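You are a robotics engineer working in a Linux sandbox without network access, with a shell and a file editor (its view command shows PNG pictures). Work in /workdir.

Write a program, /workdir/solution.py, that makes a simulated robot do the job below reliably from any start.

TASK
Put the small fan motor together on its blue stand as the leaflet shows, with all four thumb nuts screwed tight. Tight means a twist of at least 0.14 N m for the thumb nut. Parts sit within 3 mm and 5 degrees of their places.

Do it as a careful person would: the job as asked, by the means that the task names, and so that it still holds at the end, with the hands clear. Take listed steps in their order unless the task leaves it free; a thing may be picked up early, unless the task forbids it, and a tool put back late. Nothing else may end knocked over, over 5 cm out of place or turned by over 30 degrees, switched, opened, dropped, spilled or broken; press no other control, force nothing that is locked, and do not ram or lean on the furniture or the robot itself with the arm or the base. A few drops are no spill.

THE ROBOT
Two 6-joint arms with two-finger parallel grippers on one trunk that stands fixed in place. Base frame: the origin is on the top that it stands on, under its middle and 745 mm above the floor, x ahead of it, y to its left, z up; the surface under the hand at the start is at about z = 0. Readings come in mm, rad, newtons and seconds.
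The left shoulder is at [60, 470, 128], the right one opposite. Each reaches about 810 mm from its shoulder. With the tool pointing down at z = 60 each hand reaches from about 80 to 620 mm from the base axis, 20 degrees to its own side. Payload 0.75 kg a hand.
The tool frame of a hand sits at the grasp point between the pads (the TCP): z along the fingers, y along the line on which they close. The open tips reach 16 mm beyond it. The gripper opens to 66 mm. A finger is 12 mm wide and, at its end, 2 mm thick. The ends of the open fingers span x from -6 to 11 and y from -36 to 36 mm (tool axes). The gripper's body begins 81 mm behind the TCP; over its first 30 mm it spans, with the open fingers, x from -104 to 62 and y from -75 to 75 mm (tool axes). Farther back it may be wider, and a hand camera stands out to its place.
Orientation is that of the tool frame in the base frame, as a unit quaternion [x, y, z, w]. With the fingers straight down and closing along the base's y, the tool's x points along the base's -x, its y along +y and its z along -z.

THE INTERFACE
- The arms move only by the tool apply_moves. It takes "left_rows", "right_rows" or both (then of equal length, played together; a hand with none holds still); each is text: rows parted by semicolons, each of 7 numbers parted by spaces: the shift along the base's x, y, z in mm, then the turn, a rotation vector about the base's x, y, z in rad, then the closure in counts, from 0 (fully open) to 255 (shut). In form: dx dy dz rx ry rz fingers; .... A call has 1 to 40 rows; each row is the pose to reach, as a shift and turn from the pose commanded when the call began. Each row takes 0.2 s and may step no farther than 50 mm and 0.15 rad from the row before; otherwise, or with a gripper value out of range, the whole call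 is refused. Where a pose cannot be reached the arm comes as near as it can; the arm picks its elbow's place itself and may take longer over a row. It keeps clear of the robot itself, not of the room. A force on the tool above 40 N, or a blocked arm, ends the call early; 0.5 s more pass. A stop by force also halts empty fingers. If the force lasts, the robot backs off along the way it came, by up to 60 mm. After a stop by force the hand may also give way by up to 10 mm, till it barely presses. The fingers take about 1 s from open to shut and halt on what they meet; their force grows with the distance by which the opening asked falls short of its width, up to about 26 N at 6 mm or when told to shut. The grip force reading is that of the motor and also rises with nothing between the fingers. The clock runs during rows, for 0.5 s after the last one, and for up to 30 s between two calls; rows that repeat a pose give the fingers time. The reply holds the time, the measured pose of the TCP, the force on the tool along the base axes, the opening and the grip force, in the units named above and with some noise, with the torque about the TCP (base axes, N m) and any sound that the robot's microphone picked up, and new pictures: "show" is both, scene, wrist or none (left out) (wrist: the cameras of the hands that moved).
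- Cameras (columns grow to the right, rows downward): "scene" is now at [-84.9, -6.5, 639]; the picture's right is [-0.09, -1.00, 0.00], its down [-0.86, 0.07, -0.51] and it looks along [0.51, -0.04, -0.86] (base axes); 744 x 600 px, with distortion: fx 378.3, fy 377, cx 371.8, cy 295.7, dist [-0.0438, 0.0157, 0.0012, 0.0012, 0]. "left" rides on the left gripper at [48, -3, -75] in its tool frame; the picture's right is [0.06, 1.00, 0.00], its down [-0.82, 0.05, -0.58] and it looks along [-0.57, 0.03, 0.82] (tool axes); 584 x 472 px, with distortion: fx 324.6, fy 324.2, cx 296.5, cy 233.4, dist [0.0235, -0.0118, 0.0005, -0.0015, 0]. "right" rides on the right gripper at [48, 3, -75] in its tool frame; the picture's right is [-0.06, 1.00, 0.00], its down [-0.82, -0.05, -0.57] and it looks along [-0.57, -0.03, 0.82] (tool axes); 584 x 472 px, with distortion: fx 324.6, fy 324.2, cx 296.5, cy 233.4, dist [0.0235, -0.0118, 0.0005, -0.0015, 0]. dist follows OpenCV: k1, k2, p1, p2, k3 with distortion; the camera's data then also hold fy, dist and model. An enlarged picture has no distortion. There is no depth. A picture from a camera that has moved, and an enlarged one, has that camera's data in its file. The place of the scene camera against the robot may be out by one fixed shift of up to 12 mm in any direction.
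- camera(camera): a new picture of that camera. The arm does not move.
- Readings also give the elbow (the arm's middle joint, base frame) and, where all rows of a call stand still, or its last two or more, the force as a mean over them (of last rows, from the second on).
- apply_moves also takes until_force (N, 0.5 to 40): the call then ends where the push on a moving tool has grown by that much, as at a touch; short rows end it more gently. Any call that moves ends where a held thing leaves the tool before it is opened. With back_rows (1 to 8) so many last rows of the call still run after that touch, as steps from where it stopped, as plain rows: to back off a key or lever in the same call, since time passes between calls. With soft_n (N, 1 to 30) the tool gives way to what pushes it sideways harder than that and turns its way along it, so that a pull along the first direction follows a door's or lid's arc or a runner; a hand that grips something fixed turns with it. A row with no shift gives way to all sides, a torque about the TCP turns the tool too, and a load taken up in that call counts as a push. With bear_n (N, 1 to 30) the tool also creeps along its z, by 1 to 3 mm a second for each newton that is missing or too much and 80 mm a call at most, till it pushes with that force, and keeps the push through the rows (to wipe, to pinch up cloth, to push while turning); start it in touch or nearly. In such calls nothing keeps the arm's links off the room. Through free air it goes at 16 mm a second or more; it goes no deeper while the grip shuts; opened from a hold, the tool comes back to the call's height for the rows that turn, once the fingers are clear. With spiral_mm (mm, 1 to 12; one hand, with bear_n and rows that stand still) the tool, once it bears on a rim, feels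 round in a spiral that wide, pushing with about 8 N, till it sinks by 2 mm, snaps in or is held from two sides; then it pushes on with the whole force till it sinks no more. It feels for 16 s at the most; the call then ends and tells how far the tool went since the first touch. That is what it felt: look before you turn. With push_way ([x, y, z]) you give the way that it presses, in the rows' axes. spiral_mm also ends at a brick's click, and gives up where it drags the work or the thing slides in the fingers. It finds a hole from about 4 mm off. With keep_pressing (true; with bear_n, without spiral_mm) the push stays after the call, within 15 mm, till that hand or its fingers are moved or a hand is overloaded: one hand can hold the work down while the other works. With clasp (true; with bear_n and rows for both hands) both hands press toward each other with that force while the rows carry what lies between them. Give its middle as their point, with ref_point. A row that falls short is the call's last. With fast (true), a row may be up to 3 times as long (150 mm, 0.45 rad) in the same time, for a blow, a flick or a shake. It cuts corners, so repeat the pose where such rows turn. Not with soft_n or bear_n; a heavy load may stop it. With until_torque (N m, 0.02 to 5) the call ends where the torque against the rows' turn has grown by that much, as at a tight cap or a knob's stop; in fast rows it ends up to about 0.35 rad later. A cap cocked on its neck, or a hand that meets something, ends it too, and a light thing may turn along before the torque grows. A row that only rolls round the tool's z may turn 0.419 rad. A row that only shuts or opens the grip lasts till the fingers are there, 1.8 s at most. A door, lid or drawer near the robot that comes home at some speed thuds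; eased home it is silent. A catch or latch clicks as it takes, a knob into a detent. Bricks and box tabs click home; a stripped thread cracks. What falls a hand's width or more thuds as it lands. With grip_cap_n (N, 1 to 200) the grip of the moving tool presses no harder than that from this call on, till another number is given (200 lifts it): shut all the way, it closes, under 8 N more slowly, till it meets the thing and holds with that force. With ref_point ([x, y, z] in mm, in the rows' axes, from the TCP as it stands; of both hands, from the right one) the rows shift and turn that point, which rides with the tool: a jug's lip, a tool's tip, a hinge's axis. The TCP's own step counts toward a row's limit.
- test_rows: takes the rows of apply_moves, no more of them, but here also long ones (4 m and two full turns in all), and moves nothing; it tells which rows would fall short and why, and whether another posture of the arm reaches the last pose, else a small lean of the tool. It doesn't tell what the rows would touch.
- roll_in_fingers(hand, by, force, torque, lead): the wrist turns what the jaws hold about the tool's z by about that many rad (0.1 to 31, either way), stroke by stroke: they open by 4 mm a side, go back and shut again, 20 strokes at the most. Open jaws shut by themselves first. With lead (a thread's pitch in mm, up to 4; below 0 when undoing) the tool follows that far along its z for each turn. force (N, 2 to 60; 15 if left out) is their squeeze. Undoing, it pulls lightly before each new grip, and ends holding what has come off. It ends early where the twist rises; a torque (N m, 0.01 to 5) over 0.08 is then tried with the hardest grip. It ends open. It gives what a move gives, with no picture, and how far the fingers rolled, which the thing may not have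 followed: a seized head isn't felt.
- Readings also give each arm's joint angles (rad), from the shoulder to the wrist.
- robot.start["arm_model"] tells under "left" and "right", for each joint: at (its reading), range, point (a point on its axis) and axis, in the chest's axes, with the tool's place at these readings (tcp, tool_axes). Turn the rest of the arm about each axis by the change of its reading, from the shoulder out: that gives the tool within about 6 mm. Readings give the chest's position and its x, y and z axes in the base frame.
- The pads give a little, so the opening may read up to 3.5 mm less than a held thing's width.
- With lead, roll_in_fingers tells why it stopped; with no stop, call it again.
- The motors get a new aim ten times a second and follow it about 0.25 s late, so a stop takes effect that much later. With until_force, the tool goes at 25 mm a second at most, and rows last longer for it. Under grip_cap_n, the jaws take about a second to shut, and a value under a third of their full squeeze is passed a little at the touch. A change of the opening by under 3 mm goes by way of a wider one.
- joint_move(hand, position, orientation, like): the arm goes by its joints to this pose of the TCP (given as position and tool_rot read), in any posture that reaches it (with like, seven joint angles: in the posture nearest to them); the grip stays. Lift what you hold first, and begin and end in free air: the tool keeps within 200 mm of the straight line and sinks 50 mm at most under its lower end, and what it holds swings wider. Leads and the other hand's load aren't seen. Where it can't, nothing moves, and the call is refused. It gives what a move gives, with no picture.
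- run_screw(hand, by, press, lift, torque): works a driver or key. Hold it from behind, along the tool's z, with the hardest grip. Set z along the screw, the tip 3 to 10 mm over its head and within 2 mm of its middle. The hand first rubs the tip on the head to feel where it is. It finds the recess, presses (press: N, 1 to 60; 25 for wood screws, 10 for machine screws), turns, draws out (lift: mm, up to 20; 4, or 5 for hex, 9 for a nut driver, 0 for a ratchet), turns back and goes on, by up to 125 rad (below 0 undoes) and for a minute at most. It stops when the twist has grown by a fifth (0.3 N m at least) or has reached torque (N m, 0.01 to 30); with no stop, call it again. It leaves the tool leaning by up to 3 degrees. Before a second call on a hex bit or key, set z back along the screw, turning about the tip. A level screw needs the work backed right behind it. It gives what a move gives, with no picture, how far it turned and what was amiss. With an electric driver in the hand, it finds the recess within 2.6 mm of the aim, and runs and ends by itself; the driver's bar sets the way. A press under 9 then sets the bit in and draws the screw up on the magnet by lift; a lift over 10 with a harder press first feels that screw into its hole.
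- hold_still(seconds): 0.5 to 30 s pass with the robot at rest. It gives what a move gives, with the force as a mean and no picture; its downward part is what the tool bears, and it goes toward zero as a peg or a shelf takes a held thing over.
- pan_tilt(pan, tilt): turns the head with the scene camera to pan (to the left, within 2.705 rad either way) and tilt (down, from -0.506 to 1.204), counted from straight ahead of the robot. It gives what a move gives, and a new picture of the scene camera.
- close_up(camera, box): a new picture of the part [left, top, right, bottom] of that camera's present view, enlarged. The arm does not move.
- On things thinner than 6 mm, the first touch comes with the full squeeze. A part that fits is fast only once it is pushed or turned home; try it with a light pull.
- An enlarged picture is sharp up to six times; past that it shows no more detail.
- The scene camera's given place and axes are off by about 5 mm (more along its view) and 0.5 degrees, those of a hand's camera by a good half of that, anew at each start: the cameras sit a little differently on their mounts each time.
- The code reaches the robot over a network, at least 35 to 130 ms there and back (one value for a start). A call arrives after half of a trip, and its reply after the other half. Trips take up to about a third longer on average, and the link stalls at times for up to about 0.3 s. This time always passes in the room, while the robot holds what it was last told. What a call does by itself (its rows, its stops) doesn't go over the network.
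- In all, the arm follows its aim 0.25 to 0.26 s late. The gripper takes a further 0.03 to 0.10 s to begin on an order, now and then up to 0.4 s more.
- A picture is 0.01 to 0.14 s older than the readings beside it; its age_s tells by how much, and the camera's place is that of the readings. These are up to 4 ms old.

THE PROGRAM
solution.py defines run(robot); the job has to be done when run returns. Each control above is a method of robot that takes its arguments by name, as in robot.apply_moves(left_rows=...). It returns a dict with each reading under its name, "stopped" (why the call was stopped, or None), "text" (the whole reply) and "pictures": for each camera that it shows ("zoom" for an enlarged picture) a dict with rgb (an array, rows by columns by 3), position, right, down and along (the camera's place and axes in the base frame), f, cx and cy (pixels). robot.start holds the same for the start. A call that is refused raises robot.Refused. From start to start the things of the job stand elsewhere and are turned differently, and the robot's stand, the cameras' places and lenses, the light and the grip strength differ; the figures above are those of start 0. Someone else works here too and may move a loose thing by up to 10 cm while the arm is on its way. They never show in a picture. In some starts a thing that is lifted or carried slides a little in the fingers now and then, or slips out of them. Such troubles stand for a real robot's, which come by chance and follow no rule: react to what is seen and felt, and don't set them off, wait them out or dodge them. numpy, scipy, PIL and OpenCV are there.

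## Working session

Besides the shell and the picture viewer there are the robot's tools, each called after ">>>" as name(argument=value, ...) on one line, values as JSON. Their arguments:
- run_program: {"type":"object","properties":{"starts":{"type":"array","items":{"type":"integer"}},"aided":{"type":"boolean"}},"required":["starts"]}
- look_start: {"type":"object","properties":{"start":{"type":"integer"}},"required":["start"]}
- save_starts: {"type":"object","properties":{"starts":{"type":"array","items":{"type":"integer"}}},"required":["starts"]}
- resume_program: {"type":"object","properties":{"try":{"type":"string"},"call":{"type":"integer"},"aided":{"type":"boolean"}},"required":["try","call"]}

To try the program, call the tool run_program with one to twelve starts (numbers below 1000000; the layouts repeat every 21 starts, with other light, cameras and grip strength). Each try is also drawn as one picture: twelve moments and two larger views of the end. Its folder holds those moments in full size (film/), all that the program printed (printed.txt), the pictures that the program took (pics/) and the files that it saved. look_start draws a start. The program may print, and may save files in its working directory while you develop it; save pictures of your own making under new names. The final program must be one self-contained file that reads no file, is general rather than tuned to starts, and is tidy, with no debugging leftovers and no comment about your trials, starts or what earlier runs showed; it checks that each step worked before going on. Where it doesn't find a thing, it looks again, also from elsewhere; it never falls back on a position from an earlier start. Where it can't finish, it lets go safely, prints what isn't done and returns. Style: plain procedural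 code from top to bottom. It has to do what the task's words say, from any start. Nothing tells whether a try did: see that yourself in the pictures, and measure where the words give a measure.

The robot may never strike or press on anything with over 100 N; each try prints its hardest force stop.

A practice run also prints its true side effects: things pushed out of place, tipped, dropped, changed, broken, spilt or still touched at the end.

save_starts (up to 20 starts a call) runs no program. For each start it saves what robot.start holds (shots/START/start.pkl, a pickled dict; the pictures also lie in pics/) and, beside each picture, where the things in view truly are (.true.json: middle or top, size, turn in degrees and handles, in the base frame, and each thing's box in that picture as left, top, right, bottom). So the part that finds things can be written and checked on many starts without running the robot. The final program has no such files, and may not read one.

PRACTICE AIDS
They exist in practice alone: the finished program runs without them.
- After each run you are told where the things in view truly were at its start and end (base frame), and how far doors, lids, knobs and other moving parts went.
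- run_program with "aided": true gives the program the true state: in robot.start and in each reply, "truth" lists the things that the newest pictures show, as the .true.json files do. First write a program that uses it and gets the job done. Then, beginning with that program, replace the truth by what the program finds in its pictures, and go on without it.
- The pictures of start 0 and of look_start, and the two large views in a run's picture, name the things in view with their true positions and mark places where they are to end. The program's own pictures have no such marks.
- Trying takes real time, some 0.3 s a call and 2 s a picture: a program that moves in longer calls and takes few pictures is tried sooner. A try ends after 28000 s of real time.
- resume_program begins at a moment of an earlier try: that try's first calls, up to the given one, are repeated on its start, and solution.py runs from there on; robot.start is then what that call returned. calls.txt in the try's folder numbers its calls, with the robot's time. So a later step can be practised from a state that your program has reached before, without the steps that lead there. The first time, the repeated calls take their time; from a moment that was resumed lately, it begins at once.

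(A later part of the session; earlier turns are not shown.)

```bash
cd /workdir && cat src/f_arm.py src/g_look.py src/h_room.py
```

```text
# ---------------------------------------------------------------- moving an arm
# "cell" holds the robot, its latest readings and all that is known of the arms and the things.
# An arm's errors are six joint offsets, a shift of its base, and a shift and turn of its camera.

FRICTION = np.array([2.5, 0, 0, 3, 3, 3]) * 1e-3
ERROR_SIZES = np.array([0.02] * 3 + [0.04] * 3 + [8.0] * 3 + [0.4] * 3 + [0.003] * 3)
FULL_OPENING = 66.0


def ask(cell, control, **arguments):
    reply = getattr(cell["robot"], control)(**arguments)
    cell["reading"].update(reply)
    return reply


def read_pose(cell, hand):
    reading = cell["reading"]
    return frame(reading[hand + "_position"], Rotation.from_quat(reading[hand + "_tool_rot"]).as_matrix())


def read_angles(cell, hand):
    """The joints' coarse readings, refined by the reading of the tool's pose."""
    q = np.delete(cell["reading"][hand + "_joint angles"], 2)
    (T, J), read = forward(hand, q), read_pose(cell, hand)
    noise = np.diag([100.0] * 3 + [1.5] * 3) ** 2
    return q + J.T @ np.linalg.solve(J @ J.T + noise, np.r_[(read - T)[:3, 3], rotvec(read @ inv(T))])


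def opening(cell, hand):
    return cell["reading"][hand + "_gripper_width"]


def corrected(hand, q, errors):
    return shifted(forward(hand, q + errors[:6])[0], errors[6:9])


def tool_pose(cell, hand):
    """Where the tool truly is."""
    return corrected(hand, read_angles(cell, hand), cell[hand]["errors"])


def angles_for(cell, hand, T):
    """What the joints read when the tool truly is at the pose."""
    errors = cell[hand]["errors"]
    return backward(hand, shifted(T, -errors[6:9])) - errors[:6]


def sag(hand, q):
    """How far beyond its place each joint is to be aimed so that it bears the arm's weight."""
    T, J = forward(hand, q)
    lever = J[2] + np.cross(J[3:].T, -90 * T[:3, 2])[:, 2]
    lever[1:3] -= 126 * np.sin(q[1] + q[2]) + np.array([382 * np.sin(q[1] + CROOK), 0])
    return lever * np.array([0, 2.1, 2.0, 9, 6, 0]) * 1e-5


def friction(cell, hand, q):
    """How far each moving joint trails its aim. That of shoulder and elbow grows with their load."""
    return FRICTION + cell[hand]["drag"] * (np.abs(sag(hand, q)) + 0.004) * [0, 1, 1, 0, 0, 0]


def resting_aim(cell, hand, q):
    return q + sag(hand, q) + cell[hand]["bias"]


def jump(cell, hand, q):
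    """Goes by the joints to a posture in free air, after which the arm's aim is known exactly."""
    q = q + sag(hand, q)
    aim = forward(hand, q)[0]
    reply = ask(cell, "joint_move", hand=hand, position=aim[:3, 3].tolist(), like=np.insert(q, 2, 0).tolist(),
                orientation=Rotation.from_matrix(aim[:3, :3]).as_quat().tolist())
    cell[hand]["aim"], cell[hand]["aim unsure"] = q, False
    heed_stop(cell, hand, reply)


def heed_stop(cell, hand, reply):
    if reply["stopped"]:
        for each in SIDE:
            cell[each]["aim unsure"] = True
        cell[hand]["aim"] = read_angles(cell, hand)
        raise RuntimeError(reply["stopped"])


def row_share(hand, a, b):
    """The step between two aims as a share of the longest that a row may take."""
    if np.abs(a - b)[:5].max() < 1e-9:
        return abs(a[5] - b[5]) / 0.41
    A, B = forward(hand, a)[0], forward(hand, b)[0]
    return max(norm((B - A)[:3, 3]) / 46, norm(rotvec(B @ inv(A))) / 0.14)


def play(cell, hand, aims, width=None):
    """Takes the arm through a list of joint aims, a row or more for each, with the fingers at an opening."""
    arm = cell[hand]
    arm["width"] = arm["width"] if width is None else min(width, FULL_OPENING)
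    counts = round(255 * (1 - arm["width"] / FULL_OPENING))
    aims = [q for a, b in zip([arm["aim"], *aims], aims) for q in np.linspace(a, b, int(row_share(hand, a, b)) + 2)[1:]]
    for first in range(0, len(aims), 40):
        start = forward(hand, arm["aim"])[0]
        rows = ["%.3f %.3f %.3f %.6f %.6f %.6f %d" % (*(T - start)[:3, 3], *rotvec(T @ inv(start)), counts)
                for T in (forward(hand, q)[0] for q in aims[first:first + 40])]
        reply = ask(cell, "apply_moves", **{hand + "_rows": "; ".join(rows)})
        arm["aim"] = aims[first + len(rows) - 1]
        heed_stop(cell, hand, reply)


def set_fingers(cell, hand, width, rows=2):
    play(cell, hand, [cell[hand]["aim"]] * rows, width)


def reach(cell, hand, T):
    """Angles for a pose, and by how much the tool has to lean outwards to get its tips there."""
    tip = carry(T, TIP)
    axis = unit(np.cross(tip - SHOULDER[hand], EZ))
    for slant in np.r_[0:0.12:0.005, 0.12:1.2:0.02]:
        q = angles_for(cell, hand, turned(T, slant * axis, tip) if slant else T)
        if q[2] > LOWEST[2] and q[4] < HIGHEST[4]:
            break
    return q, slant


def straight(cell, hand, A, B, step):
    """Angles that take the tool in a line from one pose to another, both included."""
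    count = int(max(norm((B - A)[:3, 3]) / step, norm(rotvec(B @ inv(A))) / min(0.12, step / 200))) + 2
    path = np.unwrap([reach(cell, hand, between(A, B, share))[0] for share in np.linspace(0, 1, count)], axis=0)
    return list(path.clip(-3.1, 3.1))


def follow(cell, hand, path, width=None):
    """Takes the soft joints along a path of angles, aiming ahead against their weight and friction."""
    before = read_angles(cell, hand)
    lead, aims = cell[hand]["aim"] - resting_aim(cell, hand, before), []
    for q in path:
        most = friction(cell, hand, q)
        lead = np.clip(np.clip(lead, -most, most) + 5 * (q - before), -most, most)
        aims.append(resting_aim(cell, hand, q) + lead)
        before = q
    play(cell, hand, aims, width)


def glide(cell, hand, T, step):
    """Moves the tool in a straight line to a pose, by so many mm a row."""
    follow(cell, hand, straight(cell, hand, tool_pose(cell, hand), T, step)[1:])


def shaken(aim, size, count=10):
    """Aims that swing about one aim by less and less, which frees the joints from their friction."""
    return [aim + size * (-1) ** k * (1 - k / count) for k in range(count + 1)]


def relax(cell, hand, q):
    """Brings all joints to rest at a posture in free air, and notes how far they hang from their aims."""
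    play(cell, hand, shaken(resting_aim(cell, hand, q), np.array([14, 28, -28, 24, 24, 24]) * 1e-3))
    cell[hand]["bias"] += 0.6 * (q - read_angles(cell, hand))


# ---------------------------------------------------------------- fine moves
# The last millimetres are gone by the shoulder alone, on its arc, while friction locks the other
# joints. "held" is the frame that is to arrive, given in the tool's axes.

def on_arc(cell, hand, q, held, z):
    """Turns the shoulder of a posture till the held frame is at a height. Gives angles, pose and rates."""
    q, errors = q.copy(), cell[hand]["errors"]
    for _ in range(4):
        T, J = forward(hand, q + errors[:6])
        J[:3] += np.cross(J[3:].T, T[:3, :3] @ held[:3, 3]).T
        T = shifted(T, errors[6:9]) @ held
        q[1] += (z - T[2, 3]) / J[2, 1]
    return q, T, J


def height_of(cell, hand, held):
    return (tool_pose(cell, hand) @ held)[2, 3]


def stroke(cell, hand, held, z, free=False):
    """Moves or presses the held frame to a height. In free air this also measures the shoulder's friction."""
    arm, now = cell[hand], read_angles(cell, hand)
    q = on_arc(cell, hand, now, held, z)[0]
    trail = np.sign(q[1] - now[1]) * friction(cell, hand, q)[1]
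    aim = arm["aim"].copy()
    aim[1] = resting_aim(cell, hand, q)[1] + trail
    play(cell, hand, np.linspace(arm["aim"], aim, 5)[1:])
    if free:
        arm["drag"] = np.clip(arm["drag"] * (1 + 0.7 * (q[1] - read_angles(cell, hand)[1]) / trail), 0.2, 1.6)
    return height_of(cell, hand, held) - z


def poise(cell, hand, held, goal, above, calm):
    """Comes to rest with the held frame so many mm above its goal, on the shoulder's arc."""
    q = on_arc(cell, hand, reach(cell, hand, goal @ inv(held))[0], held, goal[2, 3] + above + 9)[0]
    glide(cell, hand, corrected(hand, q, cell[hand]["errors"]), 7)
    if calm:
        relax(cell, hand, q)
    short = stroke(cell, hand, held, goal[2, 3] + above, height_of(cell, hand, held) > goal[2, 3] + above + 3)
    log(cell, "poise short %.1f drag %.2f" % (short, cell[hand]["drag"]), "bias", cell[hand]["bias"] * 1e3, "q", q)  # DEV


def steady(cell, hand, held, goal, within, fold):
    """Sets the wrist so that the shoulder's arc takes the held frame to its goal, in heading too if fold."""
    arm, joints = cell[hand], [1, 3, 4, 5]
    weights = np.array([10, 10, 10, 60, 60, 100 if fold else 5])
    for tries in range(10):
        q = read_angles(cell, hand)
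        _, T, J = on_arc(cell, hand, q, held, goal[2, 3])
        off = np.r_[(goal - T)[:3, 3], rotvec(goal @ inv(T))]
        change = np.zeros(6)
        change[joints] = np.linalg.lstsq(J[:, joints] * weights[:, None], off * weights, rcond=None)[0]
        slack = 1 + 0.08 * tries
        wrong = np.abs(change) * [0, 0, 0, *np.linalg.norm(J[:2, 3:5], axis=0), 30 if fold else 5] > 0.7 * within * slack
        if tries == 9 or not wrong.any() or (norm(off[:2]) < within * slack and (not fold or abs(off[5]) < within * slack / 40)):
            log(cell, "steady", tries, off[:2], off[3:] / DEG)  # DEV
            return
        q = q + wrong * change.clip(-0.08, 0.08)
        play(cell, hand, shaken(np.where(wrong, resting_aim(cell, hand, q), arm["aim"]), wrong * 0.02))
        arm["bias"] += 0.4 * wrong * (q - read_angles(cell, hand)).clip(-0.015, 0.015)


# ---------------------------------------------------------------- looking through a hand's camera

COARSE = (14, 10, 8, 5, 3, 2, 1.5)


def new_arm(cell, hand):
    """What is known of an arm at first. The camera's true seat follows from where it sees the fingers."""
    view = make_view(cell["robot"].start["pictures"][hand])
    view["pose"] = seat = inv(read_pose(cell, hand)) @ view["given"]
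    shape = {**fingers(opening(cell, hand)), "solids": []}
    T, agreement = max((fit(shape, slide(shape, frame(seat[:3, 2] * depth), view, 8)[0], [view],
                            belief(frame(), 4, 0.006), COARSE) for depth in (-5, 0, 5)), key=lambda found: found[1])
    return {"seat": inv(T) @ seat if agreement > 0.6 else seat, "lens": {key: view[key] for key in ("f", "c", "rgb")},
            "errors": np.zeros(15), "sightings": [], "bias": np.zeros(6), "drag": 0.8, "width": FULL_OPENING,
            "aim": read_angles(cell, hand), "aim unsure": True, "parked": False, "holds": None, "grip": frame()}


def camera_seat(arm, errors):
    return arm["seat"] @ frame(errors[9:12], rot(errors[12:]))


def enlarged(cell, camera, lens, point, radius):
    """An enlarged view of what lies within a radius of a point."""
    height, width = lens["rgb"].shape[:2]
    half = np.clip(lens["f"] * radius / norm(point - lens["pose"][:3, 3]), height / 12, height / 2 - 1)
    half = half * np.array([width / height, 1])
    middle = np.clip(project(lens, point), half, [width, height] - half)
    reply = ask(cell, "close_up", camera=camera, box=np.r_[middle - half, middle + half].tolist())
    return make_view(reply["pictures"]["zoom"], lens["pose"])


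def look(cell, hand, point, radius):
    arm, T = cell[hand], tool_pose(cell, hand)
    view = enlarged(cell, hand, {**arm["lens"], "pose": T @ camera_seat(arm, arm["errors"])}, point, radius)
    view["screens"] = placed_solids(fingers(opening(cell, hand)), T)
    view["tool"], view["angles"] = T, read_angles(cell, hand)
    return view


def learn_errors(cell, hand):
    """Finds the arm's errors that best explain where its camera has seen the stand."""
    arm, middle = cell[hand], 70 * EZ

    def misses(scaled):
        errors, out = scaled * ERROR_SIZES, []
        for q, seen in arm["sightings"][:6] + arm["sightings"][6:][-12:]:
            off = inv(cell["stand"]) @ corrected(hand, q, errors) @ camera_seat(arm, errors) @ seen
            miss = np.r_[(carry(off, middle) - middle) / 0.3, rotvec(off) / 0.002]
            out.append(miss / (1 + miss @ miss / 25) ** 0.25)
        return np.concatenate(out + [scaled])

    arm["errors"] = least_squares(misses, arm["errors"] / ERROR_SIZES, method="lm", ftol=1e-4).x * ERROR_SIZES


def sight_stand(cell, hand, doubt):
    """Looks at the stand, which is expected within so many mm, and improves the arm's model with it."""
    S = cell["stand"]
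    view = look(cell, hand, carry(S, 50 * EZ), 90)
    rolls = (-0.05, 0, 0.05) if doubt > 10 else (0,)
    guesses = [slide(STAND, turned(S, view["pose"][:3, 2] * roll, S[:3, 3]), view, doubt, 4)[0] for roll in rolls]
    T, agreement = max((fit(STAND, guess, [view], belief(S, 20, 0.2), COARSE) for guess in guesses),
                       key=lambda found: found[1])
    log(cell, "stand", hand, round(agreement, 2), carry(T, 70 * EZ) - carry(S, 70 * EZ), rotvec(T @ inv(S)) / DEG)  # DEV
    if agreement > 0.5:
        cell[hand]["sightings"].append((view["angles"], inv(view["pose"]) @ T))
        learn_errors(cell, hand)
    return agreement > 0.5


def pointing(bearing, tilt):
    """The tool's axes with the fingers closing level and leaning out towards a bearing."""
    return rot(bearing * EZ) @ rot((np.pi - tilt) * EY)


def bearing_of(hand, point):
    return float(np.arctan2(*(point - SHOULDER[hand])[1::-1]))


# ---------------------------------------------------------------- what is in the way
# Obstacles are points. A finger is a convex solid, given for a shut hand, and the hand's body is boxes.

FINGER = np.array([[-1, 0, 0.367, 7.5], [1, 0, 0.327, 13.8], [0, -1, -0.102, -1.7], [0, 1, 0.454, 8.8], [0, 0, 1, 16.4],
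                   [1, 0, -0.27, 42.5], [-1, 0, -0.17, 34.6], [0, 1, 0, 27], [0, 0, -1, 81]])
FINGER /= np.linalg.norm(FINGER[:, :3], axis=1, keepdims=True)
BODY = np.array([[(-17, -77, -103), (22, 77, -78)], [(-40, -36, -140), (31, 36, -88)], [(22, -12, -97), (62, 12, -73)],
                 [(-110, -24, -143), (-40, 24, -98)], [(-40, -40, -235), (40, 40, -140)]], float)
BODY_CORNERS = np.array([corner for box in BODY for corner in itertools.product(*box.T)])


def dots(shape):
    """Points on a shape's edges and sides, a few mm apart."""
    P = np.vstack([c[:, :3] for c in shape["creases"]]
                  + [[x, y, z] + r * AROUND for x, y, r, z0, z1, *_ in shape["uprights"] for z in np.r_[z0:z1:4.0]])
    P = P[np.argsort(-np.abs(P[:, 2] - P[:, 2].mean()))]
    return P[np.unique(np.round(P / 3.5), axis=0, return_index=True)[1]]


DOTS = {kind: dots(shape) for kind, shape in {**SHAPES, "stand": STAND}.items()}
OWN_DOTS = np.vstack([[0, 0, z] + (50 if z < 30 else 32) * AROUND for z in range(10, 620, 18)]
                     + [[*at[:2], z] + (105 if z < 30 else 75) * AROUND for at in SHOULDER.values() for z in (20, 60, 100, 140)])


def floor_at(cell, points, margin=0.0):
    local = np.abs(carry(inv(cell["board"]), points))
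    return BOARD_TOP * ((local[..., 0] < 135 + margin) & (local[..., 1] < 310 + margin))


def home(cell, step, z=None, turn=0.0):
    """The pose of a step's part on the motor, at its seat or with its foot at another height."""
    return cell["stand"] @ frame((*step["at"], step["seat"] if z is None else z), rot(turn * EZ))


def obstacles(cell, but=None):
    return np.vstack([OWN_DOTS, cell["clutter"], carry(cell["stand"], DOTS["stand"])]
                     + [carry(home(cell, step), DOTS[step["kind"]]) for step in cell["fitted"]]
                     + [carry(thing["pose"], DOTS[thing["kind"]]) for thing in cell["loose"] if thing is not but])


def tip_corners(width):
    return np.array([(x, y, TIP[2]) for x in (-1.5, 8.4) for y in (-width / 2, width / 2)])


def clearance(cell, hand, T, q, width, points, load=None):
    """The least room between the points or the floor and the arm's lower parts, with a load (kind, grip)."""
    wrist = carry(T, -HAND_LENGTH * EZ)
    elbow = SHOULDER[hand] + UPPER_ARM * rot(SIDE[hand] * q[0] * EZ) @ rot((q[1] + CROOK) * EY)[:, 2]
    high = points[points[:, 2] > min(wrist[2], elbow[2]) - 70] - wrist
    along = unit(elbow - wrist)
    gaps = [np.linalg.norm(high - (high @ along).clip(0, FOREARM)[:, None] * along, axis=1).min(initial=99) - 40]
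    corners = carry(T, BODY_CORNERS)
    gaps.append((corners[:, 2] - floor_at(cell, corners, 8)).min() - 2)
    local = carry(inv(T), points)
    near = local[(np.abs(local - [-24, 0, -110]) < [116, 117, 157]).all(1)]
    gaps += [np.maximum(low - near, near - high).max(1).min(initial=99) - 3 for low, high in BODY]
    near[:, 1] = np.abs(near[:, 1]) - width / 2
    gaps.append((near @ FINGER[:, :3].T - FINGER[:, 3]).max(1).min(initial=99))
    if load:
        part, local = PARTS[load[0]], carry(inv(load[1]), local)
        beside = np.hypot(local[:, 0], local[:, 1]) - part["radius"]
        gaps.append(np.maximum(beside, np.abs(local[:, 2] - part["height"] / 2) - part["height"] / 2).min())
        gaps.append(carry(T @ load[1], DOTS[load[0]])[:, 2].min() - BOARD_TOP)
    return min(gaps)


def load_of(cell, hand):
    return cell[hand]["holds"] and (cell[hand]["holds"], cell[hand]["grip"])


def eased(hand, path):
    """The same path in rows that begin and end slowly."""
    gone = np.cumsum([0] + [row_share(hand, a, b) + 1e-6 for a, b in zip(path, path[1:])])
    u = np.linspace(0, 1, int(1.65 * gone[-1]) + 3)[1:]
    u = gone[-1] * (u - 0.55 * np.sin(2 * np.pi * u) / (2 * np.pi))
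    return list(np.transpose([np.interp(u, gone, angles) for angles in np.transpose(path)])) if gone[-1] > 0.02 else []


def travel(cell, hand, B, width=None):
    """Rises as far as is needed to pass over what is in the way, swings across and sinks to a pose."""
    arm, points, ways = cell[hand], obstacles(cell), []
    if arm["aim unsure"]:
        if not arm["parked"]:
            glide(cell, hand, shifted(tool_pose(cell, hand), max(15, 200 - tool_pose(cell, hand)[2, 3]) * EZ), 12)
        jump(cell, hand, np.clip(read_angles(cell, hand), LOWEST, HIGHEST))
    A, widest = tool_pose(cell, hand), max(opening(cell, hand), width or 0)
    for z in np.arange(min(A[2, 3], B[2, 3], 340), 341, 20):
        A1, B1 = (shifted(T, max(0, z - T[2, 3]) * EZ) for T in (A, B))
        up, down = straight(cell, hand, A, A1, 25), straight(cell, hand, B, B1, 25)[::-1]
        across = np.linspace(up[-1], down[0], int(np.abs(up[-1] - down[0]) @ [20, 15, 12, 7, 7, 4]) + 2)
        poses = [corrected(hand, q, arm["errors"]) for q in across]
        room = min(min(clearance(cell, hand, T, q, widest, points, load_of(cell, hand)), carry(T, TIP)[2] - BOARD_TOP)
                   for T, q in zip(poses, across))
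        ways.append((min(room, 20) - z / 100, room, up, across, down))
        if room > 20:
            break
    _, room, *legs = max(ways, key=lambda way: way[0])
    log(cell, "travel", hand, "to", B[:3, 3], "room %.0f" % room, "z %.0f" % z)  # DEV
    if room < 0:
        raise RuntimeError("the %s arm finds no free way" % hand)
    arm["parked"], arm["bias"] = False, 0.3 * arm["bias"]
    follow(cell, hand, [q for leg in legs for q in eased(hand, leg)] + [legs[2][-1]], width)


def parking_pose(hand):
    return frame((250, -430 * SIDE[hand], 300), pointing(0, 0))


def park(cell, hand):
    if not cell[hand]["parked"]:
        travel(cell, hand, parking_pose(hand))
        cell[hand]["parked"] = True
```

```bash
cd /workdir && cat src/i_plan.py src/j_know.py src/p_survey.py src/y_run.py; cat dev/z.py dev/lib.py build.py
```

```text
# ---------------------------------------------------------------- choosing hands and grips
# A grasp is the tool's pose in a part's axes; a grip is the part's pose in the tool's axes.

TURNS = np.arange(24) * 15 * DEG
TILTS = (0, 10, 20, 28, 35, 50, -20, -40)
FULL_ROLL = 2.8
RELAY_COST = 30.0


def pose_cost(cell, hand, T, width, points, slant=0.0, margin=0.0, load=None):
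    """How awkward and tight a pose is; infinite where it can't be had with the slant that is allowed."""
    if norm(carry(T, -HAND_LENGTH * EZ) - SHOULDER[hand]) > 625 + 220 * slant:
        return np.inf
    q, needed = reach(cell, hand, T)
    if needed > slant or (q < LOWEST).any() or (q > HIGHEST).any():
        return np.inf
    room = clearance(cell, hand, T, q, width, points, load) - margin
    if room < 0.5:
        return np.inf
    return (60 / (min(room, 15) + 1) - 3.75 + 10 * needed / DEG + 12 * max(0, 1 - q[2]) + 60 * max(0, 0.55 - q[4])
            + 3 * q[3] ** 2 + 0.4 * q[5] ** 2)


def plain_grasp(kind, tilt, turn=0.0):
    R = pointing(turn, tilt * DEG)
    across = -R @ [1.0 if kind == "nut" else TIP[0], 0, 12]
    return frame((*across[:2], PARTS[kind]["tips"] - (tip_corners(0) @ R[2]).min()), R)


def release_height(step):
    """The spacer's seat lies inside the winding, so it is let go just above and slides home."""
    return step["seat"] + {"spacer": 6.0, "nut": 5.7}.get(step["kind"], 0.0)


def place_cost(cell, hand, step, grasp, turn, points):
    kind, cost = step["kind"], 0.0
    if kind == "nut":
        T = home(cell, step, release_height(step), turn) @ grasp
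        if abs(reach(cell, hand, T)[0][5] + SIDE[hand] * (FULL_ROLL - 0.1)) > 0.2:
            return np.inf
        return pose_cost(cell, hand, T, 19, points[points[:, 2] < STUD_TOP], 9 * DEG)
    for z, spread in ((release_height(step) + 2, 6), (step["mouths"][0] + 5, 1)):
        T = home(cell, step, z, turn) @ grasp
        if cost < np.inf:
            above = points[points[:, 2] > carry(T, tip_corners(0))[:, 2].min()]
            cost += pose_cost(cell, hand, T, PARTS[kind]["shut"] + spread, above, DEG)
    return cost


def pick_cost(cell, hand, thing, grasp, width, points):
    """The cost of taking a thing with a grasp from an opening, and that grasp, raised as the floor demands."""
    part, T = PARTS[thing["kind"]], thing["pose"] @ grasp
    if T[2, 2] > -0.55:
        return np.inf, grasp
    tips = carry(T, np.vstack([tip_corners(width), tip_corners(part["shut"])]))
    rise = max(0.0, (floor_at(cell, tips, 1.5) + 0.7 - tips[:, 2]).max())
    T = shifted(T, rise * EZ)
    cost = rise ** 2 + pose_cost(cell, hand, T, width, points) if rise < 6 else np.inf
    if cost < np.inf:
        cost += pose_cost(cell, hand, shifted(T, 35 * EZ), width, points, 6 * DEG) / 10
    return cost, inv(thing["pose"]) @ T


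def grip_turns(kind):
    return range(0, 24, 6 if kind in ("stator", "bell") else 1)


def place_options(cell, steps):
    """For each hand and tilt, the cost of placing at each turn of the hand about the part."""
    kind, points = steps[0]["kind"], obstacles(cell)
    options = {}
    for hand, tilt in itertools.product(SIDE, TILTS[:1 if kind == "nut" else 6]):
        costs = np.full(24, np.inf)
        for k in grip_turns(kind):
            costs[k] = min(place_cost(cell, hand, step, plain_grasp(kind, tilt), TURNS[k], points) for step in steps)
        options[hand, tilt] = costs
    return options


def plan_pick(cell, things, options, relay=True):
    """The best way to take one of the things: straight to the motor, or else to a free spot first."""
    kind, plans = things[0]["kind"], []
    part, fold = PARTS[kind], 6 if PARTS[kind]["fold"] else 1
    roundabout = min(costs.min() for costs in options.values()) + RELAY_COST if relay else np.inf
    widths = {part["open"], min(part["open"], part["shut"] + 9)}
    for thing, hand, tilt, k, width in itertools.product(things, SIDE, TILTS, grip_turns(kind), widths):
        direct = options[hand, tilt][k % fold::fold].min() if (hand, tilt) in options else np.inf
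        cost = min(direct, roundabout) + 0.2 * abs(tilt - part["tilt"]) + 6 * (width < part["open"]) + 2 * cell[hand]["parked"]
        plans.append({"thing": thing, "hand": hand, "tilt": tilt, "turn": TURNS[k], "width": width,
                      "direct": direct <= roundabout, "cost": cost})
    best, points = {"cost": np.inf}, {id(thing): obstacles(cell, thing) for thing in things}
    for plan in sorted(plans, key=lambda plan: plan["cost"]):
        if plan["cost"] >= best["cost"]:
            break
        thing, grasp = plan["thing"], plain_grasp(kind, plan["tilt"], plan["turn"])
        cost, grasp = pick_cost(cell, plan["hand"], thing, grasp, plan["width"], points[id(thing)])
        T = thing["pose"] @ grasp
        cost += plan["cost"] + sum(12 for U in cell["failed grips"] if norm((T - U)[:3, 3]) < 12 and norm(rotvec(T @ inv(U))) < 0.3)
        if cost < best["cost"]:
            best = {**plan, "cost": cost, "grasp": grasp}
    return best


def plan_place(cell, hand, steps):
    """The step and the turn at which the part in the hand is best put on, if there is one."""
    points, grasp = obstacles(cell), inv(cell[hand]["grip"])
    turns = TURNS[::6] if PARTS[steps[0]["kind"]]["fold"] else TURNS
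    cost, step, turn = min(((place_cost(cell, hand, step, grasp, turn, points), step, turn) for step in steps for turn in turns),
                           key=lambda option: option[0])
    log(cell, "place", hand, step["at"], round(turn / DEG), "cost %.1f" % cost)  # DEV
    return (step, turn) if cost < np.inf else None


def plan_relay(cell, hand, steps):
    """A pose on a free, level spot at which to stand the held part, so that it can be taken again better."""
    kind, grasp, points = cell[hand]["holds"], inv(cell[hand]["grip"]), obstacles(cell)
    radius, options = PARTS[kind]["radius"], place_options(cell, steps)
    taker = min(options, key=lambda option: options[option].min() + 4 * (option[0] != hand))[0]
    spots = np.array(list(itertools.product(np.r_[130:500:12.0], np.r_[-330:400:12.0], [0.0])))
    spots = spots[floor_at(cell, spots, radius + 20) == floor_at(cell, spots, -radius - 12)]
    spots[:, 2] = floor_at(cell, spots)
    room = cKDTree(points[:, :2]).query(spots[:, :2])[0] - radius
    tall = cKDTree(points[points[:, 2] > 70, :2]).query(spots[:, :2])[0]
    merit = room.clip(max=50) + tall.clip(max=130) / 3 - np.linalg.norm(spots - tool_pose(cell, hand)[:3, 3], axis=1) / 50
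    for each in (hand, taker):
        merit -= (np.abs(np.linalg.norm((spots - SHOULDER[each])[:, :2], axis=1) - 410) - 110).clip(0) / 2
    merit[room < 15] = -np.inf
    choices = []
    while len(choices) < 8 and merit.max() > -np.inf and not any(cost < 15 for cost, _ in choices):
        spot = spots[np.argmax(merit)]
        merit[np.linalg.norm(spots - spot, axis=1) < 45] = -np.inf
        cost, pose = min(((pose_cost(cell, hand, pose @ grasp, PARTS[kind]["shut"] + 10, points), pose)
                          for pose in (frame(spot, rot(turn * EZ)) for turn in TURNS)), key=lambda choice: choice[0])
        if cost < np.inf:
            onward = plan_pick(cell, [{"kind": kind, "pose": pose}], options, relay=False)["cost"]
            cost += min(onward - min(options[option].min() for option in options if option[0] == taker), 200) if onward < np.inf else 200
        choices.append((cost, pose))
    cost, pose = min(choices, key=lambda choice: choice[0], default=(np.inf, None))
    log(cell, "relay", hand, "->", taker, "at", pose[:3, 3], "cost %.1f" % cost, len(choices))  # DEV
    if cost == np.inf:
        raise RuntimeError("there is no free spot for the %s" % kind)
    return pose


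def watch(cell, hand, point, turn=0.0, distance=190.0, tilt=10):
    """Takes the empty hand to where its camera sees a point from above, turned so far from the arm's line."""
    points, seat, choices = obstacles(cell), cell[hand]["seat"][:3, 3], []
    for farther, aside, steep in itertools.product((0, 40, 90), (0, -0.5, 0.5, -1, 1), (-10, 0, 10, 20, 30, 40)):
        R = pointing(bearing_of(hand, point) + turn + aside, steep * DEG)
        T = frame(point - R @ (seat + (distance + farther) * rot(-22 * DEG * EY)[:, 2]), R)
        choices.append((farther / 8 + 8 * abs(aside) + abs(steep - tilt) / 4, T))
    best = (np.inf, None)
    for cost, T in sorted(choices, key=lambda choice: choice[0]):
        if cost < best[0]:
            best = min(best, (cost + pose_cost(cell, hand, T, FULL_OPENING, points, margin=18), T), key=lambda choice: choice[0])
    if best[1] is None:
        raise RuntimeError("the %s hand can't get a view of %s" % (hand, np.round(point)))
    park(cell, OTHER[hand])
    travel(cell, hand, best[1], FULL_OPENING)


# ---------------------------------------------------------------- recognising a loose part

# The other leans, in degrees, at which a part can come to rest, and how many headings to try for each.
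RESTS = {"bush": ((45, 8), (90, 16)), "ring": ((38, 8), (90, 12)), "spacer": ((50, 8), (90, 12)),
         "nut": ((73, 16), (180, 1)), "rotor": ((97, 40),), "stator": ((14, 4),), "bell": ((11, 4), (180, 1)),
         "cover": ((10, 4),), "holder": ()}


def middle_of(kind):
    return DOTS[kind][:, 2].max() / 2 * EZ


def laid(cell, kind, R, view, point):
    """The pose with the given axes that rests on the floor, with its middle on the line of sight to a point."""
    eye, T = view["pose"][:3, 3], frame(point - R @ middle_of(kind), R)
    for _ in range(2):
        P = carry(T, DOTS[kind])
        T = shifted(T, (point - eye) * (floor_at(cell, P, -2) - P[:, 2]).max() / (point - eye)[2])
    return T


def tidied(kind, T):
    """The same pose in its plainest form: level if nearly so, and a round part's x in the plane of its lean."""
    middle, R = carry(T, middle_of(kind)), T[:3, :3]
    if kind in ("bush", "ring", "spacer", "stator") and R[2, 2] < 0:
        R = R @ rot(np.pi * EX)
    if kind not in ("stator", "bell", "cover"):
        angle = lean(R) * (lean(R) > (3 if kind == "rotor" else 14) * DEG)
        R = rot(np.arctan2(R[1, 2], R[0, 2]) * (angle > 0) * EZ) @ rot(angle * EY)
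    return frame(middle - R @ middle_of(kind), R)


def recognise(cell, kind, view, point, doubt, enough=0.75):
    """Finds how a part lies near a point, trying it upright first. Gives its pose and the agreement."""
    scale = view["f"] / norm(point - view["pose"][:3, 3])
    shrink = int(np.clip(scale * np.ptp(DOTS[kind], axis=0).mean() / 28, 1, 8))
    reaches = [reach for reach in COARSE if reach <= 2 + 3 * shrink]
    spins = np.arange(6 if kind in ("stator", "bell", "cover") else 1) * 15 * DEG
    best = (frame(point), 0.0)
    for rests in (((0, 1),), RESTS[kind]):
        guesses = [slide(SHAPES[kind], laid(cell, kind, rot(way * EZ) @ rot(angle * DEG * EY) @ rot(spin * EZ), view, point),
                         view, doubt, shrink)
                   for angle, count in rests for way in np.arange(count) * 2 * np.pi / count for spin in spins
                   if angle != 90 or way < np.pi]
        for T, _ in sorted(guesses, key=lambda guess: -guess[1])[:4]:
            T = laid(cell, kind, T[:3, :3], view, carry(T, middle_of(kind)))
            expected = belief(T, (5, 5, view.get("height doubt", 3)), 0.2, carry(T, middle_of(kind)))
            best = max(best, fit(SHAPES[kind], T, [view], expected, reaches), key=lambda found: found[1])
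        if best[1] > enough:
            break
    return tidied(kind, best[0]), best[1]


# ---------------------------------------------------------------- surveying the table

def scene_mosaic(cell):
    """One sharp view of the whole work area, put together from enlarged pictures of the scene camera."""
    lens, f = cell["scene"], 1700.0
    size = np.array(lens["rgb"].shape[1::-1])
    corners = project(lens, list(itertools.product((45, 660), (-440, 520), (0, 40))))
    low, high = corners.min(0).clip(1), np.minimum(corners.max(0), size - 1)
    tile = size * lens["f"] / f
    c = (lens["c"] - low) * f / lens["f"]
    rgb = np.zeros((*((high - low) * f / lens["f"]).astype(int)[::-1], 3), np.uint8)
    for corner in itertools.product(*[np.linspace(a, b - t, int((b - a) / t / 0.95) + 1) for a, b, t in zip(low, high, tile)]):
        picture = ask(cell, "close_up", camera="scene", box=np.r_[corner, corner + tile].tolist())["pictures"]["zoom"]
        k = f / picture["f"]
        M = np.array([[k, 0, c[0] - k * picture["cx"]], [0, k, c[1] - k * picture["cy"]]])
        cv2.warpAffine(np.ascontiguousarray(picture["rgb"]), M, rgb.shape[1::-1], rgb, borderMode=cv2.BORDER_TRANSPARENT)
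    return {"rgb": rgb, "f": f, "c": c, "pose": lens["pose"], "screens": []}


# ---------------------------------------------------------------- the job

def new_cell(robot):
    cell = {"robot": robot, "reading": dict(robot.start), "fitted": [], "loose": [], "failed grips": []}
    for hand in SIDE:
        cell[hand] = new_arm(cell, hand)
    for hand in SIDE:
        jump(cell, hand, angles_for(cell, hand, parking_pose(hand)))
        cell[hand]["parked"] = True
    cell["scene"] = make_view(ask(cell, "pan_tilt", pan=0.0, tilt=0.8)["pictures"]["scene"])
    return cell


def calibrate(cell, hand):
    for turn, distance, tilt in ((0, 260, 20), (-0.8, 210, 30), (0.8, 210, 30), (0, 190, 10)):
        watch(cell, hand, carry(cell["stand"], 50 * EZ), turn, distance, tilt)
        sight_stand(cell, hand, 30)


import os,pickle,time
np.set_printoptions(precision=1,suppress=True,linewidth=220)
KIND={'bronze bush':'bush','felt oil ring':'ring','copper wound stator':'stator','rotor':'rotor','shaft spacer':'spacer','end bell':'bell','round vented cover':'cover','thumb nut':'nut'}
def log(cell,*a): print('%6.1f'%cell['reading']['time'],*a,flush=True)
def truth_world(cell,T,first):
    S=[t for t in T if 'stand' in t['name']][0]['centre']
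    if first:
        cell['stand']=frame([S[0],S[1],9]);cell['board']=frame([S[0]+10,S[1],9]);cell['clutter']=np.zeros((0,3))
        for t in T:
            if 'leaflet' in t['name']:
                cell['clutter']=carry(frame([*t['centre'][:2],0],rot((t['yaw']+90)*DEG*EZ)),[(-96+z*.52,y,z) for y in np.linspace(-210,210,29) for z in np.linspace(0,265,20)])
    cell['loose']=[{'kind':'holder','pose':frame(carry(cell['board'],[75,-125,0])),'misses':[]}]
    for t in T:
        if t['name'] in KIND and (np.abs(np.subtract(t['centre'][:2],S[:2])).max()>32):
            k=KIND[t['name']];c=np.array(t['centre']);d=c-cell['board'][:3,3];out=np.sign(d[0])*EX if abs(abs(d[0])-135)<abs(abs(d[1])-310) else np.sign(d[1])*EY
            R=rot(np.cross(EZ,out)*t['tilt']*DEG)@rot((t['yaw']*DEG if PARTS[k]['fold'] else 0)*EZ)
            if t['tilt']>60: R=rot(t['yaw']*DEG*EZ)@rot(t['tilt']*DEG*EY)
            cell['loose'].append({'kind':k,'pose':frame(c-R[:,2]*PARTS[k]['height']/2,R),'misses':[]})
import sys,pickle,json,glob,os,time
for f in sorted(glob.glob('/workdir/src/[a-y]_*.py')): exec(compile(open(f).read(),f,'exec'))
np.set_printoptions(precision=2,suppress=True,linewidth=200)
def loadpic(f):
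    p=json.load(open(f[:-4]+'.json')); p={k:(np.array(v) if isinstance(v,list) else v) for k,v in p.items()}; p['rgb']=cv2.imread(f)[:,:,::-1]; return p
def rpose(r,h): return frame(r[h+'_position'],Rotation.from_quat(r[h+'_tool_rot']).as_matrix())
def overlay(v,shape,T,k=2,im=None,col=(0,255,0)):
    if im is None: im=cv2.resize(v['rgb'][:,:,::-1],None,fx=k,fy=k,interpolation=cv2.INTER_CUBIC)
    P,t,w=seen_edges(shape,T,v)
    for (u,vv),ww in zip(project(v,carry(T,P)),w): cv2.circle(im,(int(round((u+.5)*k-.5)),int(round((vv+.5)*k-.5))),1 if k>1.5 else 0,col if ww>.6 else (255,255,0),-1)
    return im
import sys,glob,re
# python3 build.py [extra dev file] ; "final" strips DEV lines
s=''.join(open(f).read() for f in sorted(glob.glob('/workdir/src/[a-y]_*.py')))
for a in sys.argv[1:]:
    if a=='final': s=''.join(l for l in s.splitlines(True) if '# DEV' not in l)
    elif '=' in a: s+='\n'+a+'\n'
    else: s+='\n'+open(a).read()
open('/workdir/solution.py','w').write(s.rstrip()+'\n')
compile(s,'solution.py','exec')
```

```bash
cd /workdir; cat dev/x0.py; cat dev/x1.py | head -150
```

```text
import pickle,os,time
np.set_printoptions(precision=2,suppress=True,linewidth=200)
NP=[0]
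def draw(view,items,name):
    k=1.5;im=cv2.resize(view['rgb'][:,:,::-1],None,fx=k,fy=k,interpolation=cv2.INTER_CUBIC)
    for shape,T in items:
        P,t,w=seen_edges(shape,T,view)
        for (u,v) in project(view,carry(T,P)): cv2.circle(im,(int(round((u+.5)*k-.5)),int(round((v+.5)*k-.5))),1,(0,255,0),-1)
    NP[0]+=1;cv2.imwrite('d%03d_%s.jpg'%(NP[0],name),im)
def xtravel(cell,hand,T,z=230):
    A=tool_pose(cell,hand);A1=shifted(A,EZ*max(0,z-A[2,3]));B1=shifted(T,EZ*max(0,z-T[2,3]))
    def ang(X):
        q=angles_for(cell,hand,X)
        while q[2]<.4: X=shifted(X,-5*unit((X[:3,3]-SHOULDER[hand])*[1,1,0]));q=angles_for(cell,hand,X)
        return q
    qa,qb=ang(A1),ang(B1);n=int(max(np.abs(qa-qb).sum()/.12,np.abs(qa-qb)[:3].sum()/.06))+1
    path=[ang(X) for X in line(A,A1,25)]+[qa+(qb-qa)*(k+1)/n for k in range(n)]+[ang(X) for X in line(B1,T,25)]
    play(cell,hand,aims_along(cell,hand,path))
def xstart(robot,hands=('left','right')):
    cell={'robot':robot,'reading':dict(robot.start)}
    cell['truth']=robot.start['truth']
    S=[t for t in robot.start['truth'] if 'stand' in t['name']][0]['centre'];cell['stand']=frame([S[0],S[1],9])
    for h in SIDE: cell[h]=new_arm(cell,h)
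    for h in SIDE: jump(cell,h,frame([250,-430*SIDE[h],300],pointing(0,0)))
    for h in hands:
        c=carry(cell['stand'],50*EZ);b=bearing_of(h,c)
        for db,tilt,dist in ((0,20,260),(-.7,30,210),(.7,30,210),(0,10,190)):
            R=pointing(b+db,tilt*DEG);eye=c-dist*(R@rot(-22*DEG*EY)@EZ)
            xtravel(cell,h,frame(eye-R@cell[h]['seat'][:3,3],R),200);sight_stand(cell,h,30)
        print(cell[h]['errors']*np.r_[[1000]*6,[1]*6,[1000]*3])
        if h!=hands[-1]: xtravel(cell,h,frame([250,-430*SIDE[h],300],pointing(0,0)))
    return cell
def xsave(cell,name):
    pickle.dump({k:v for k,v in cell.items() if k not in('robot','reading')},open(name+'.pkl','wb'));print('saved',name,'time',cell['reading']['time'])
def xload(robot,path):
    cell=pickle.load(open(path,'rb'));cell.update(robot=robot,reading=dict(robot.start));return cell
def xfind(cell,key,k=0):
    t=[t for t in cell['truth'] if key in t['name']][k]
    return frame([*t['centre'][:2],t['foot_top_z'][0]],rot(t['yaw']*DEG*EZ))
def xgrasp(P,bearing,tilt,h,c):
    R=pointing(bearing,tilt);return frame(P[:3,3]+h*EZ-R@np.array(c),R)
def xtruth(cell,key):
    return [(t['centre'],t['tilt'],t['yaw']) for t in cell['reading'].get('truth',[]) if key in t['name']]
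def xsee(cell,hand,kind,P,h,r,name,doubt=0,shift=3,turn=.2,screens=[]):
    v=look(cell,hand,carry(P,h*EZ),r);v['screens']+=screens;sh=SHAPES[kind]
    G=slide(sh,P,v,doubt,2)[0] if doubt else P
    T,a=fit(sh,G,[v],belief(P,shift,turn,carry(P,h*EZ)),COARSE);draw(v,[(sh,T)],name)
    print('  see',name,'%.2f'%a,'moved',carry(T,h*EZ)-carry(P,h*EZ),'axis',T[:2,2]/DEG,'in hand',carry(inv(v['tool'])@T,h*EZ),(inv(v['tool'])@T)[:2,2]/DEG)
    return T
def xscene(cell,p,r):
    lens=make_view(cell['scene']) if 'scene' in cell else None
    v=enlarged(cell,'scene',lens,p,r);draw(v,[],'scene')
def xinfo(cell,h,s=''):
    r=cell['reading'];print('  ',s,'w',r[h+'_gripper_width'],'gf',r[h+'_finger_force'],'F',r[h+'_wrist_force'],'M',r[h+'_torque'],'t',r['time'],[l for l in r['text'].split('\n') if 'sound' in l.lower() or 'heard' in l.lower()])
def landing(cell,hand,held,goal,yaw):
    q=read_angles(cell,hand);e=cell[hand]['errors'];q1=q.copy()
    for _ in range(2):
        T=corrected(hand,q1,e)@held;F,J=forward(hand,q1+e[:6]);J[:3]+=np.cross(J[3:].T,F[:3,:3]@held[:3,3]).T
        q1[1]+=(goal[2,3]-T[2,3])/J[2,1]
    T=corrected(hand,q1,e)@held
    off=np.r_[(goal-T)[:3,3],rotvec(goal@inv(T))]
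    W=np.array([10,10,10,60,60,100*yaw+5]);js=[1,3,4,5];dq=np.zeros(6)
    dq[js]=np.linalg.lstsq(J[:,js]*W[:,None],off*W,rcond=None)[0]
    return q1,dq,off
def steady(cell,hand,held,goal,tol,yaw=0):
    arm=cell[hand]
    for k in range(10):
        q=read_angles(cell,hand);q1,dq,off=landing(cell,hand,held,goal,yaw)
        wrong=np.abs(dq*[0,0,0,200,200,30 if yaw else 15])>.7*tol
        if not wrong.any() or k==9 or (norm(off[:2])<tol and abs(off[5])*yaw<.012): print('    steady',k,off[:2],off[3:]/DEG);return q1
        aim=np.where(wrong,q+dq+sag(hand,q)+arm['bias'],arm['aim'])
        play(cell,hand,shaken(aim,wrong*0.02,10))
        arm['bias']=arm['bias']+.5*wrong*(q+dq-read_angles(cell,hand))
def stroke(cell,hand,held,goal,n=4):
    arm=cell[hand];q1,dq,off=landing(cell,hand,held,goal,0);a=arm['aim'].copy();b=a.copy()
    b[1]=(q1+sag(hand,q1)+arm['bias']+FRICTION)[1]
    play(cell,hand,[a+(b-a)*(k+1)/n for k in range(n)])
def where(cell,hand,held,s=''):
    T=inv(cell['stand'])@tool_pose(cell,hand)@held;arm=cell[hand]
    print('  ',s,T[:3,3],T[:2,2]/DEG,'%.1f'%(heading(T)/DEG),'lag',np.round((arm['aim']-read_angles(cell,hand)-sag(hand,arm['aim'])-arm['bias'])*1000),'F',cell['reading'][hand+'_wrist_force'],'w',opening(cell,hand))
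    return T
def xpick(cell,h,kind,P,b,tilt,hh,c,width,mid,r,z=200,back=25):
    G=xgrasp(P,b,tilt*DEG,hh,c);cell[h]['width']=width
    H=shifted(G,-back*G[:3,2]);xtravel(cell,h,H,z)
    P=xsee(cell,h,kind,P,mid,r+5,'table',5,(3,3,.5),(.01,.01,.1) if kind!='cover' else .2)
    if kind in('stator','bell'): b=b+wrap(heading(P)-b,np.pi/2)
    G=xgrasp(P,b,tilt*DEG,hh,c);G=turned(G,swing(EZ,P[:3,2]),P[:3,3]);H=shifted(G,14*EZ);glide(cell,h,[H],8);relax(cell,h,H)
    steady(cell,h,frame(c),G@frame(c),2.0,1);stroke(cell,h,frame(c),G@frame(c));print('at grasp',(tool_pose(cell,h)-G)[:3,3])
    set_fingers(cell,h,0,2);xinfo(cell,h,'shut');K=inv(tool_pose(cell,h))@P;K=shifted(K,-EY*carry(K,hh*EZ)[1])
    glide(cell,h,[shifted(G,30*EZ)],8)
    return inv(tool_pose(cell,h))@xsee(cell,h,kind,tool_pose(cell,h)@K,mid,r,'up',0,1,.03)
def xput(cell,h,kind,K,bearing,stages,z1,mid,r,xy=(0,0),yaw=0,zin=135,zt=170,release=True):
    S=cell['stand'];c=S[:3,3]+[*xy,0]
    def at(z):
        T=frame(c+z*EZ)@inv(K);a=wrap(bearing*DEG+np.pi/2-np.arctan2(T[1,1],T[0,1]))
        if yaw: a=a-wrap(a,np.pi/2)
        return frame(c+z*EZ,rot(a*EZ))
    xtravel(cell,h,at(zin)@inv(K),zt);where(cell,h,K,'over')
    for z0,zn in zip(stages,list(stages[1:])+[None]):
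        glide(cell,h,[at(z0+7)@inv(K)],8);where(cell,h,K,'hover')
        if z0==stages[0]:
            relax(cell,h,at(z0+8)@inv(K));where(cell,h,K,'relaxed')
        v=look(cell,h,carry(S,70*EZ),80);v['screens']+=placed_solids(SHAPES[kind],v['tool']@K)+cell.get('built',[]);T,a=fit(STAND,S,[v],belief(S,2,.003,carry(S,45*EZ)));draw(v,[(STAND,T)],'stand')
        d=carry(T,z0*EZ)-carry(S,z0*EZ);print('  stand %.2f'%a,d)
        if a<.5: d*=0
        if z0==152:
            R=xsee(cell,h,'rotor',frame(S[:3,3]+34*EZ),100,25,'shaft',0,1.5,.02,placed_solids(SHAPES[kind],v['tool']@K)+cell['built']);d=(carry(R,118*EZ)-carry(S,152*EZ))*[1,1,0]
        K=inv(tool_pose(cell,h))@xsee(cell,h,kind,tool_pose(cell,h)@K,mid,r,'hover',0,1,.03,placed_solids(STAND,S))
        steady(cell,h,K,shifted(at(z0),d),.5,yaw);stroke(cell,h,K,shifted(at(z0-7),d));where(cell,h,K,'stroke')
    glide(cell,h,[at(z1)@inv(K)],4);where(cell,h,K,'down')
    stroke(cell,h,K,at(z1-5));where(cell,h,K,'stroke')
    xsee(cell,h,kind,tool_pose(cell,h)@K,mid,r,'in',0,1,.03,placed_solids(STAND,S))
    if not release: return K
    stroke(cell,h,K,at(z1+4));set_fingers(cell,h,opening(cell,h)+8)
    T=tool_pose(cell,h);glide(cell,h,[shifted(T,30*EZ)],8);P=xsee(cell,h,kind,at(z1),mid,r+5,'done',0,3,.1,placed_solids(STAND,S)+cell.get('built',[]));print(kind,'DONE',inv(S)@P[:,3],xtruth(cell,kind))
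    cell['built']=cell.get('built',[])+(placed_solids(SHAPES[kind],P) if kind!='rotor' else [])
    glide(cell,h,[shifted(T,max(30,195-T[2,3])*EZ)],15)
def run(robot):
    cell=xstart(robot,())
    jump(cell,'left',frame([330,300,260],pointing(-90*DEG,58*DEG)));V=[]
    for b,w in ((0,66),(90,66),(90,10),(180,20)):
        xtravel(cell,'right',frame([330,-40,190],pointing(b*DEG,0)),0);set_fingers(cell,'right',w)
        T=tool_pose(cell,'right');v=look(cell,'left',carry(T,-110*EZ),150);V.append((v,T))
    pickle.dump(V,open('v.pkl','wb'))
```

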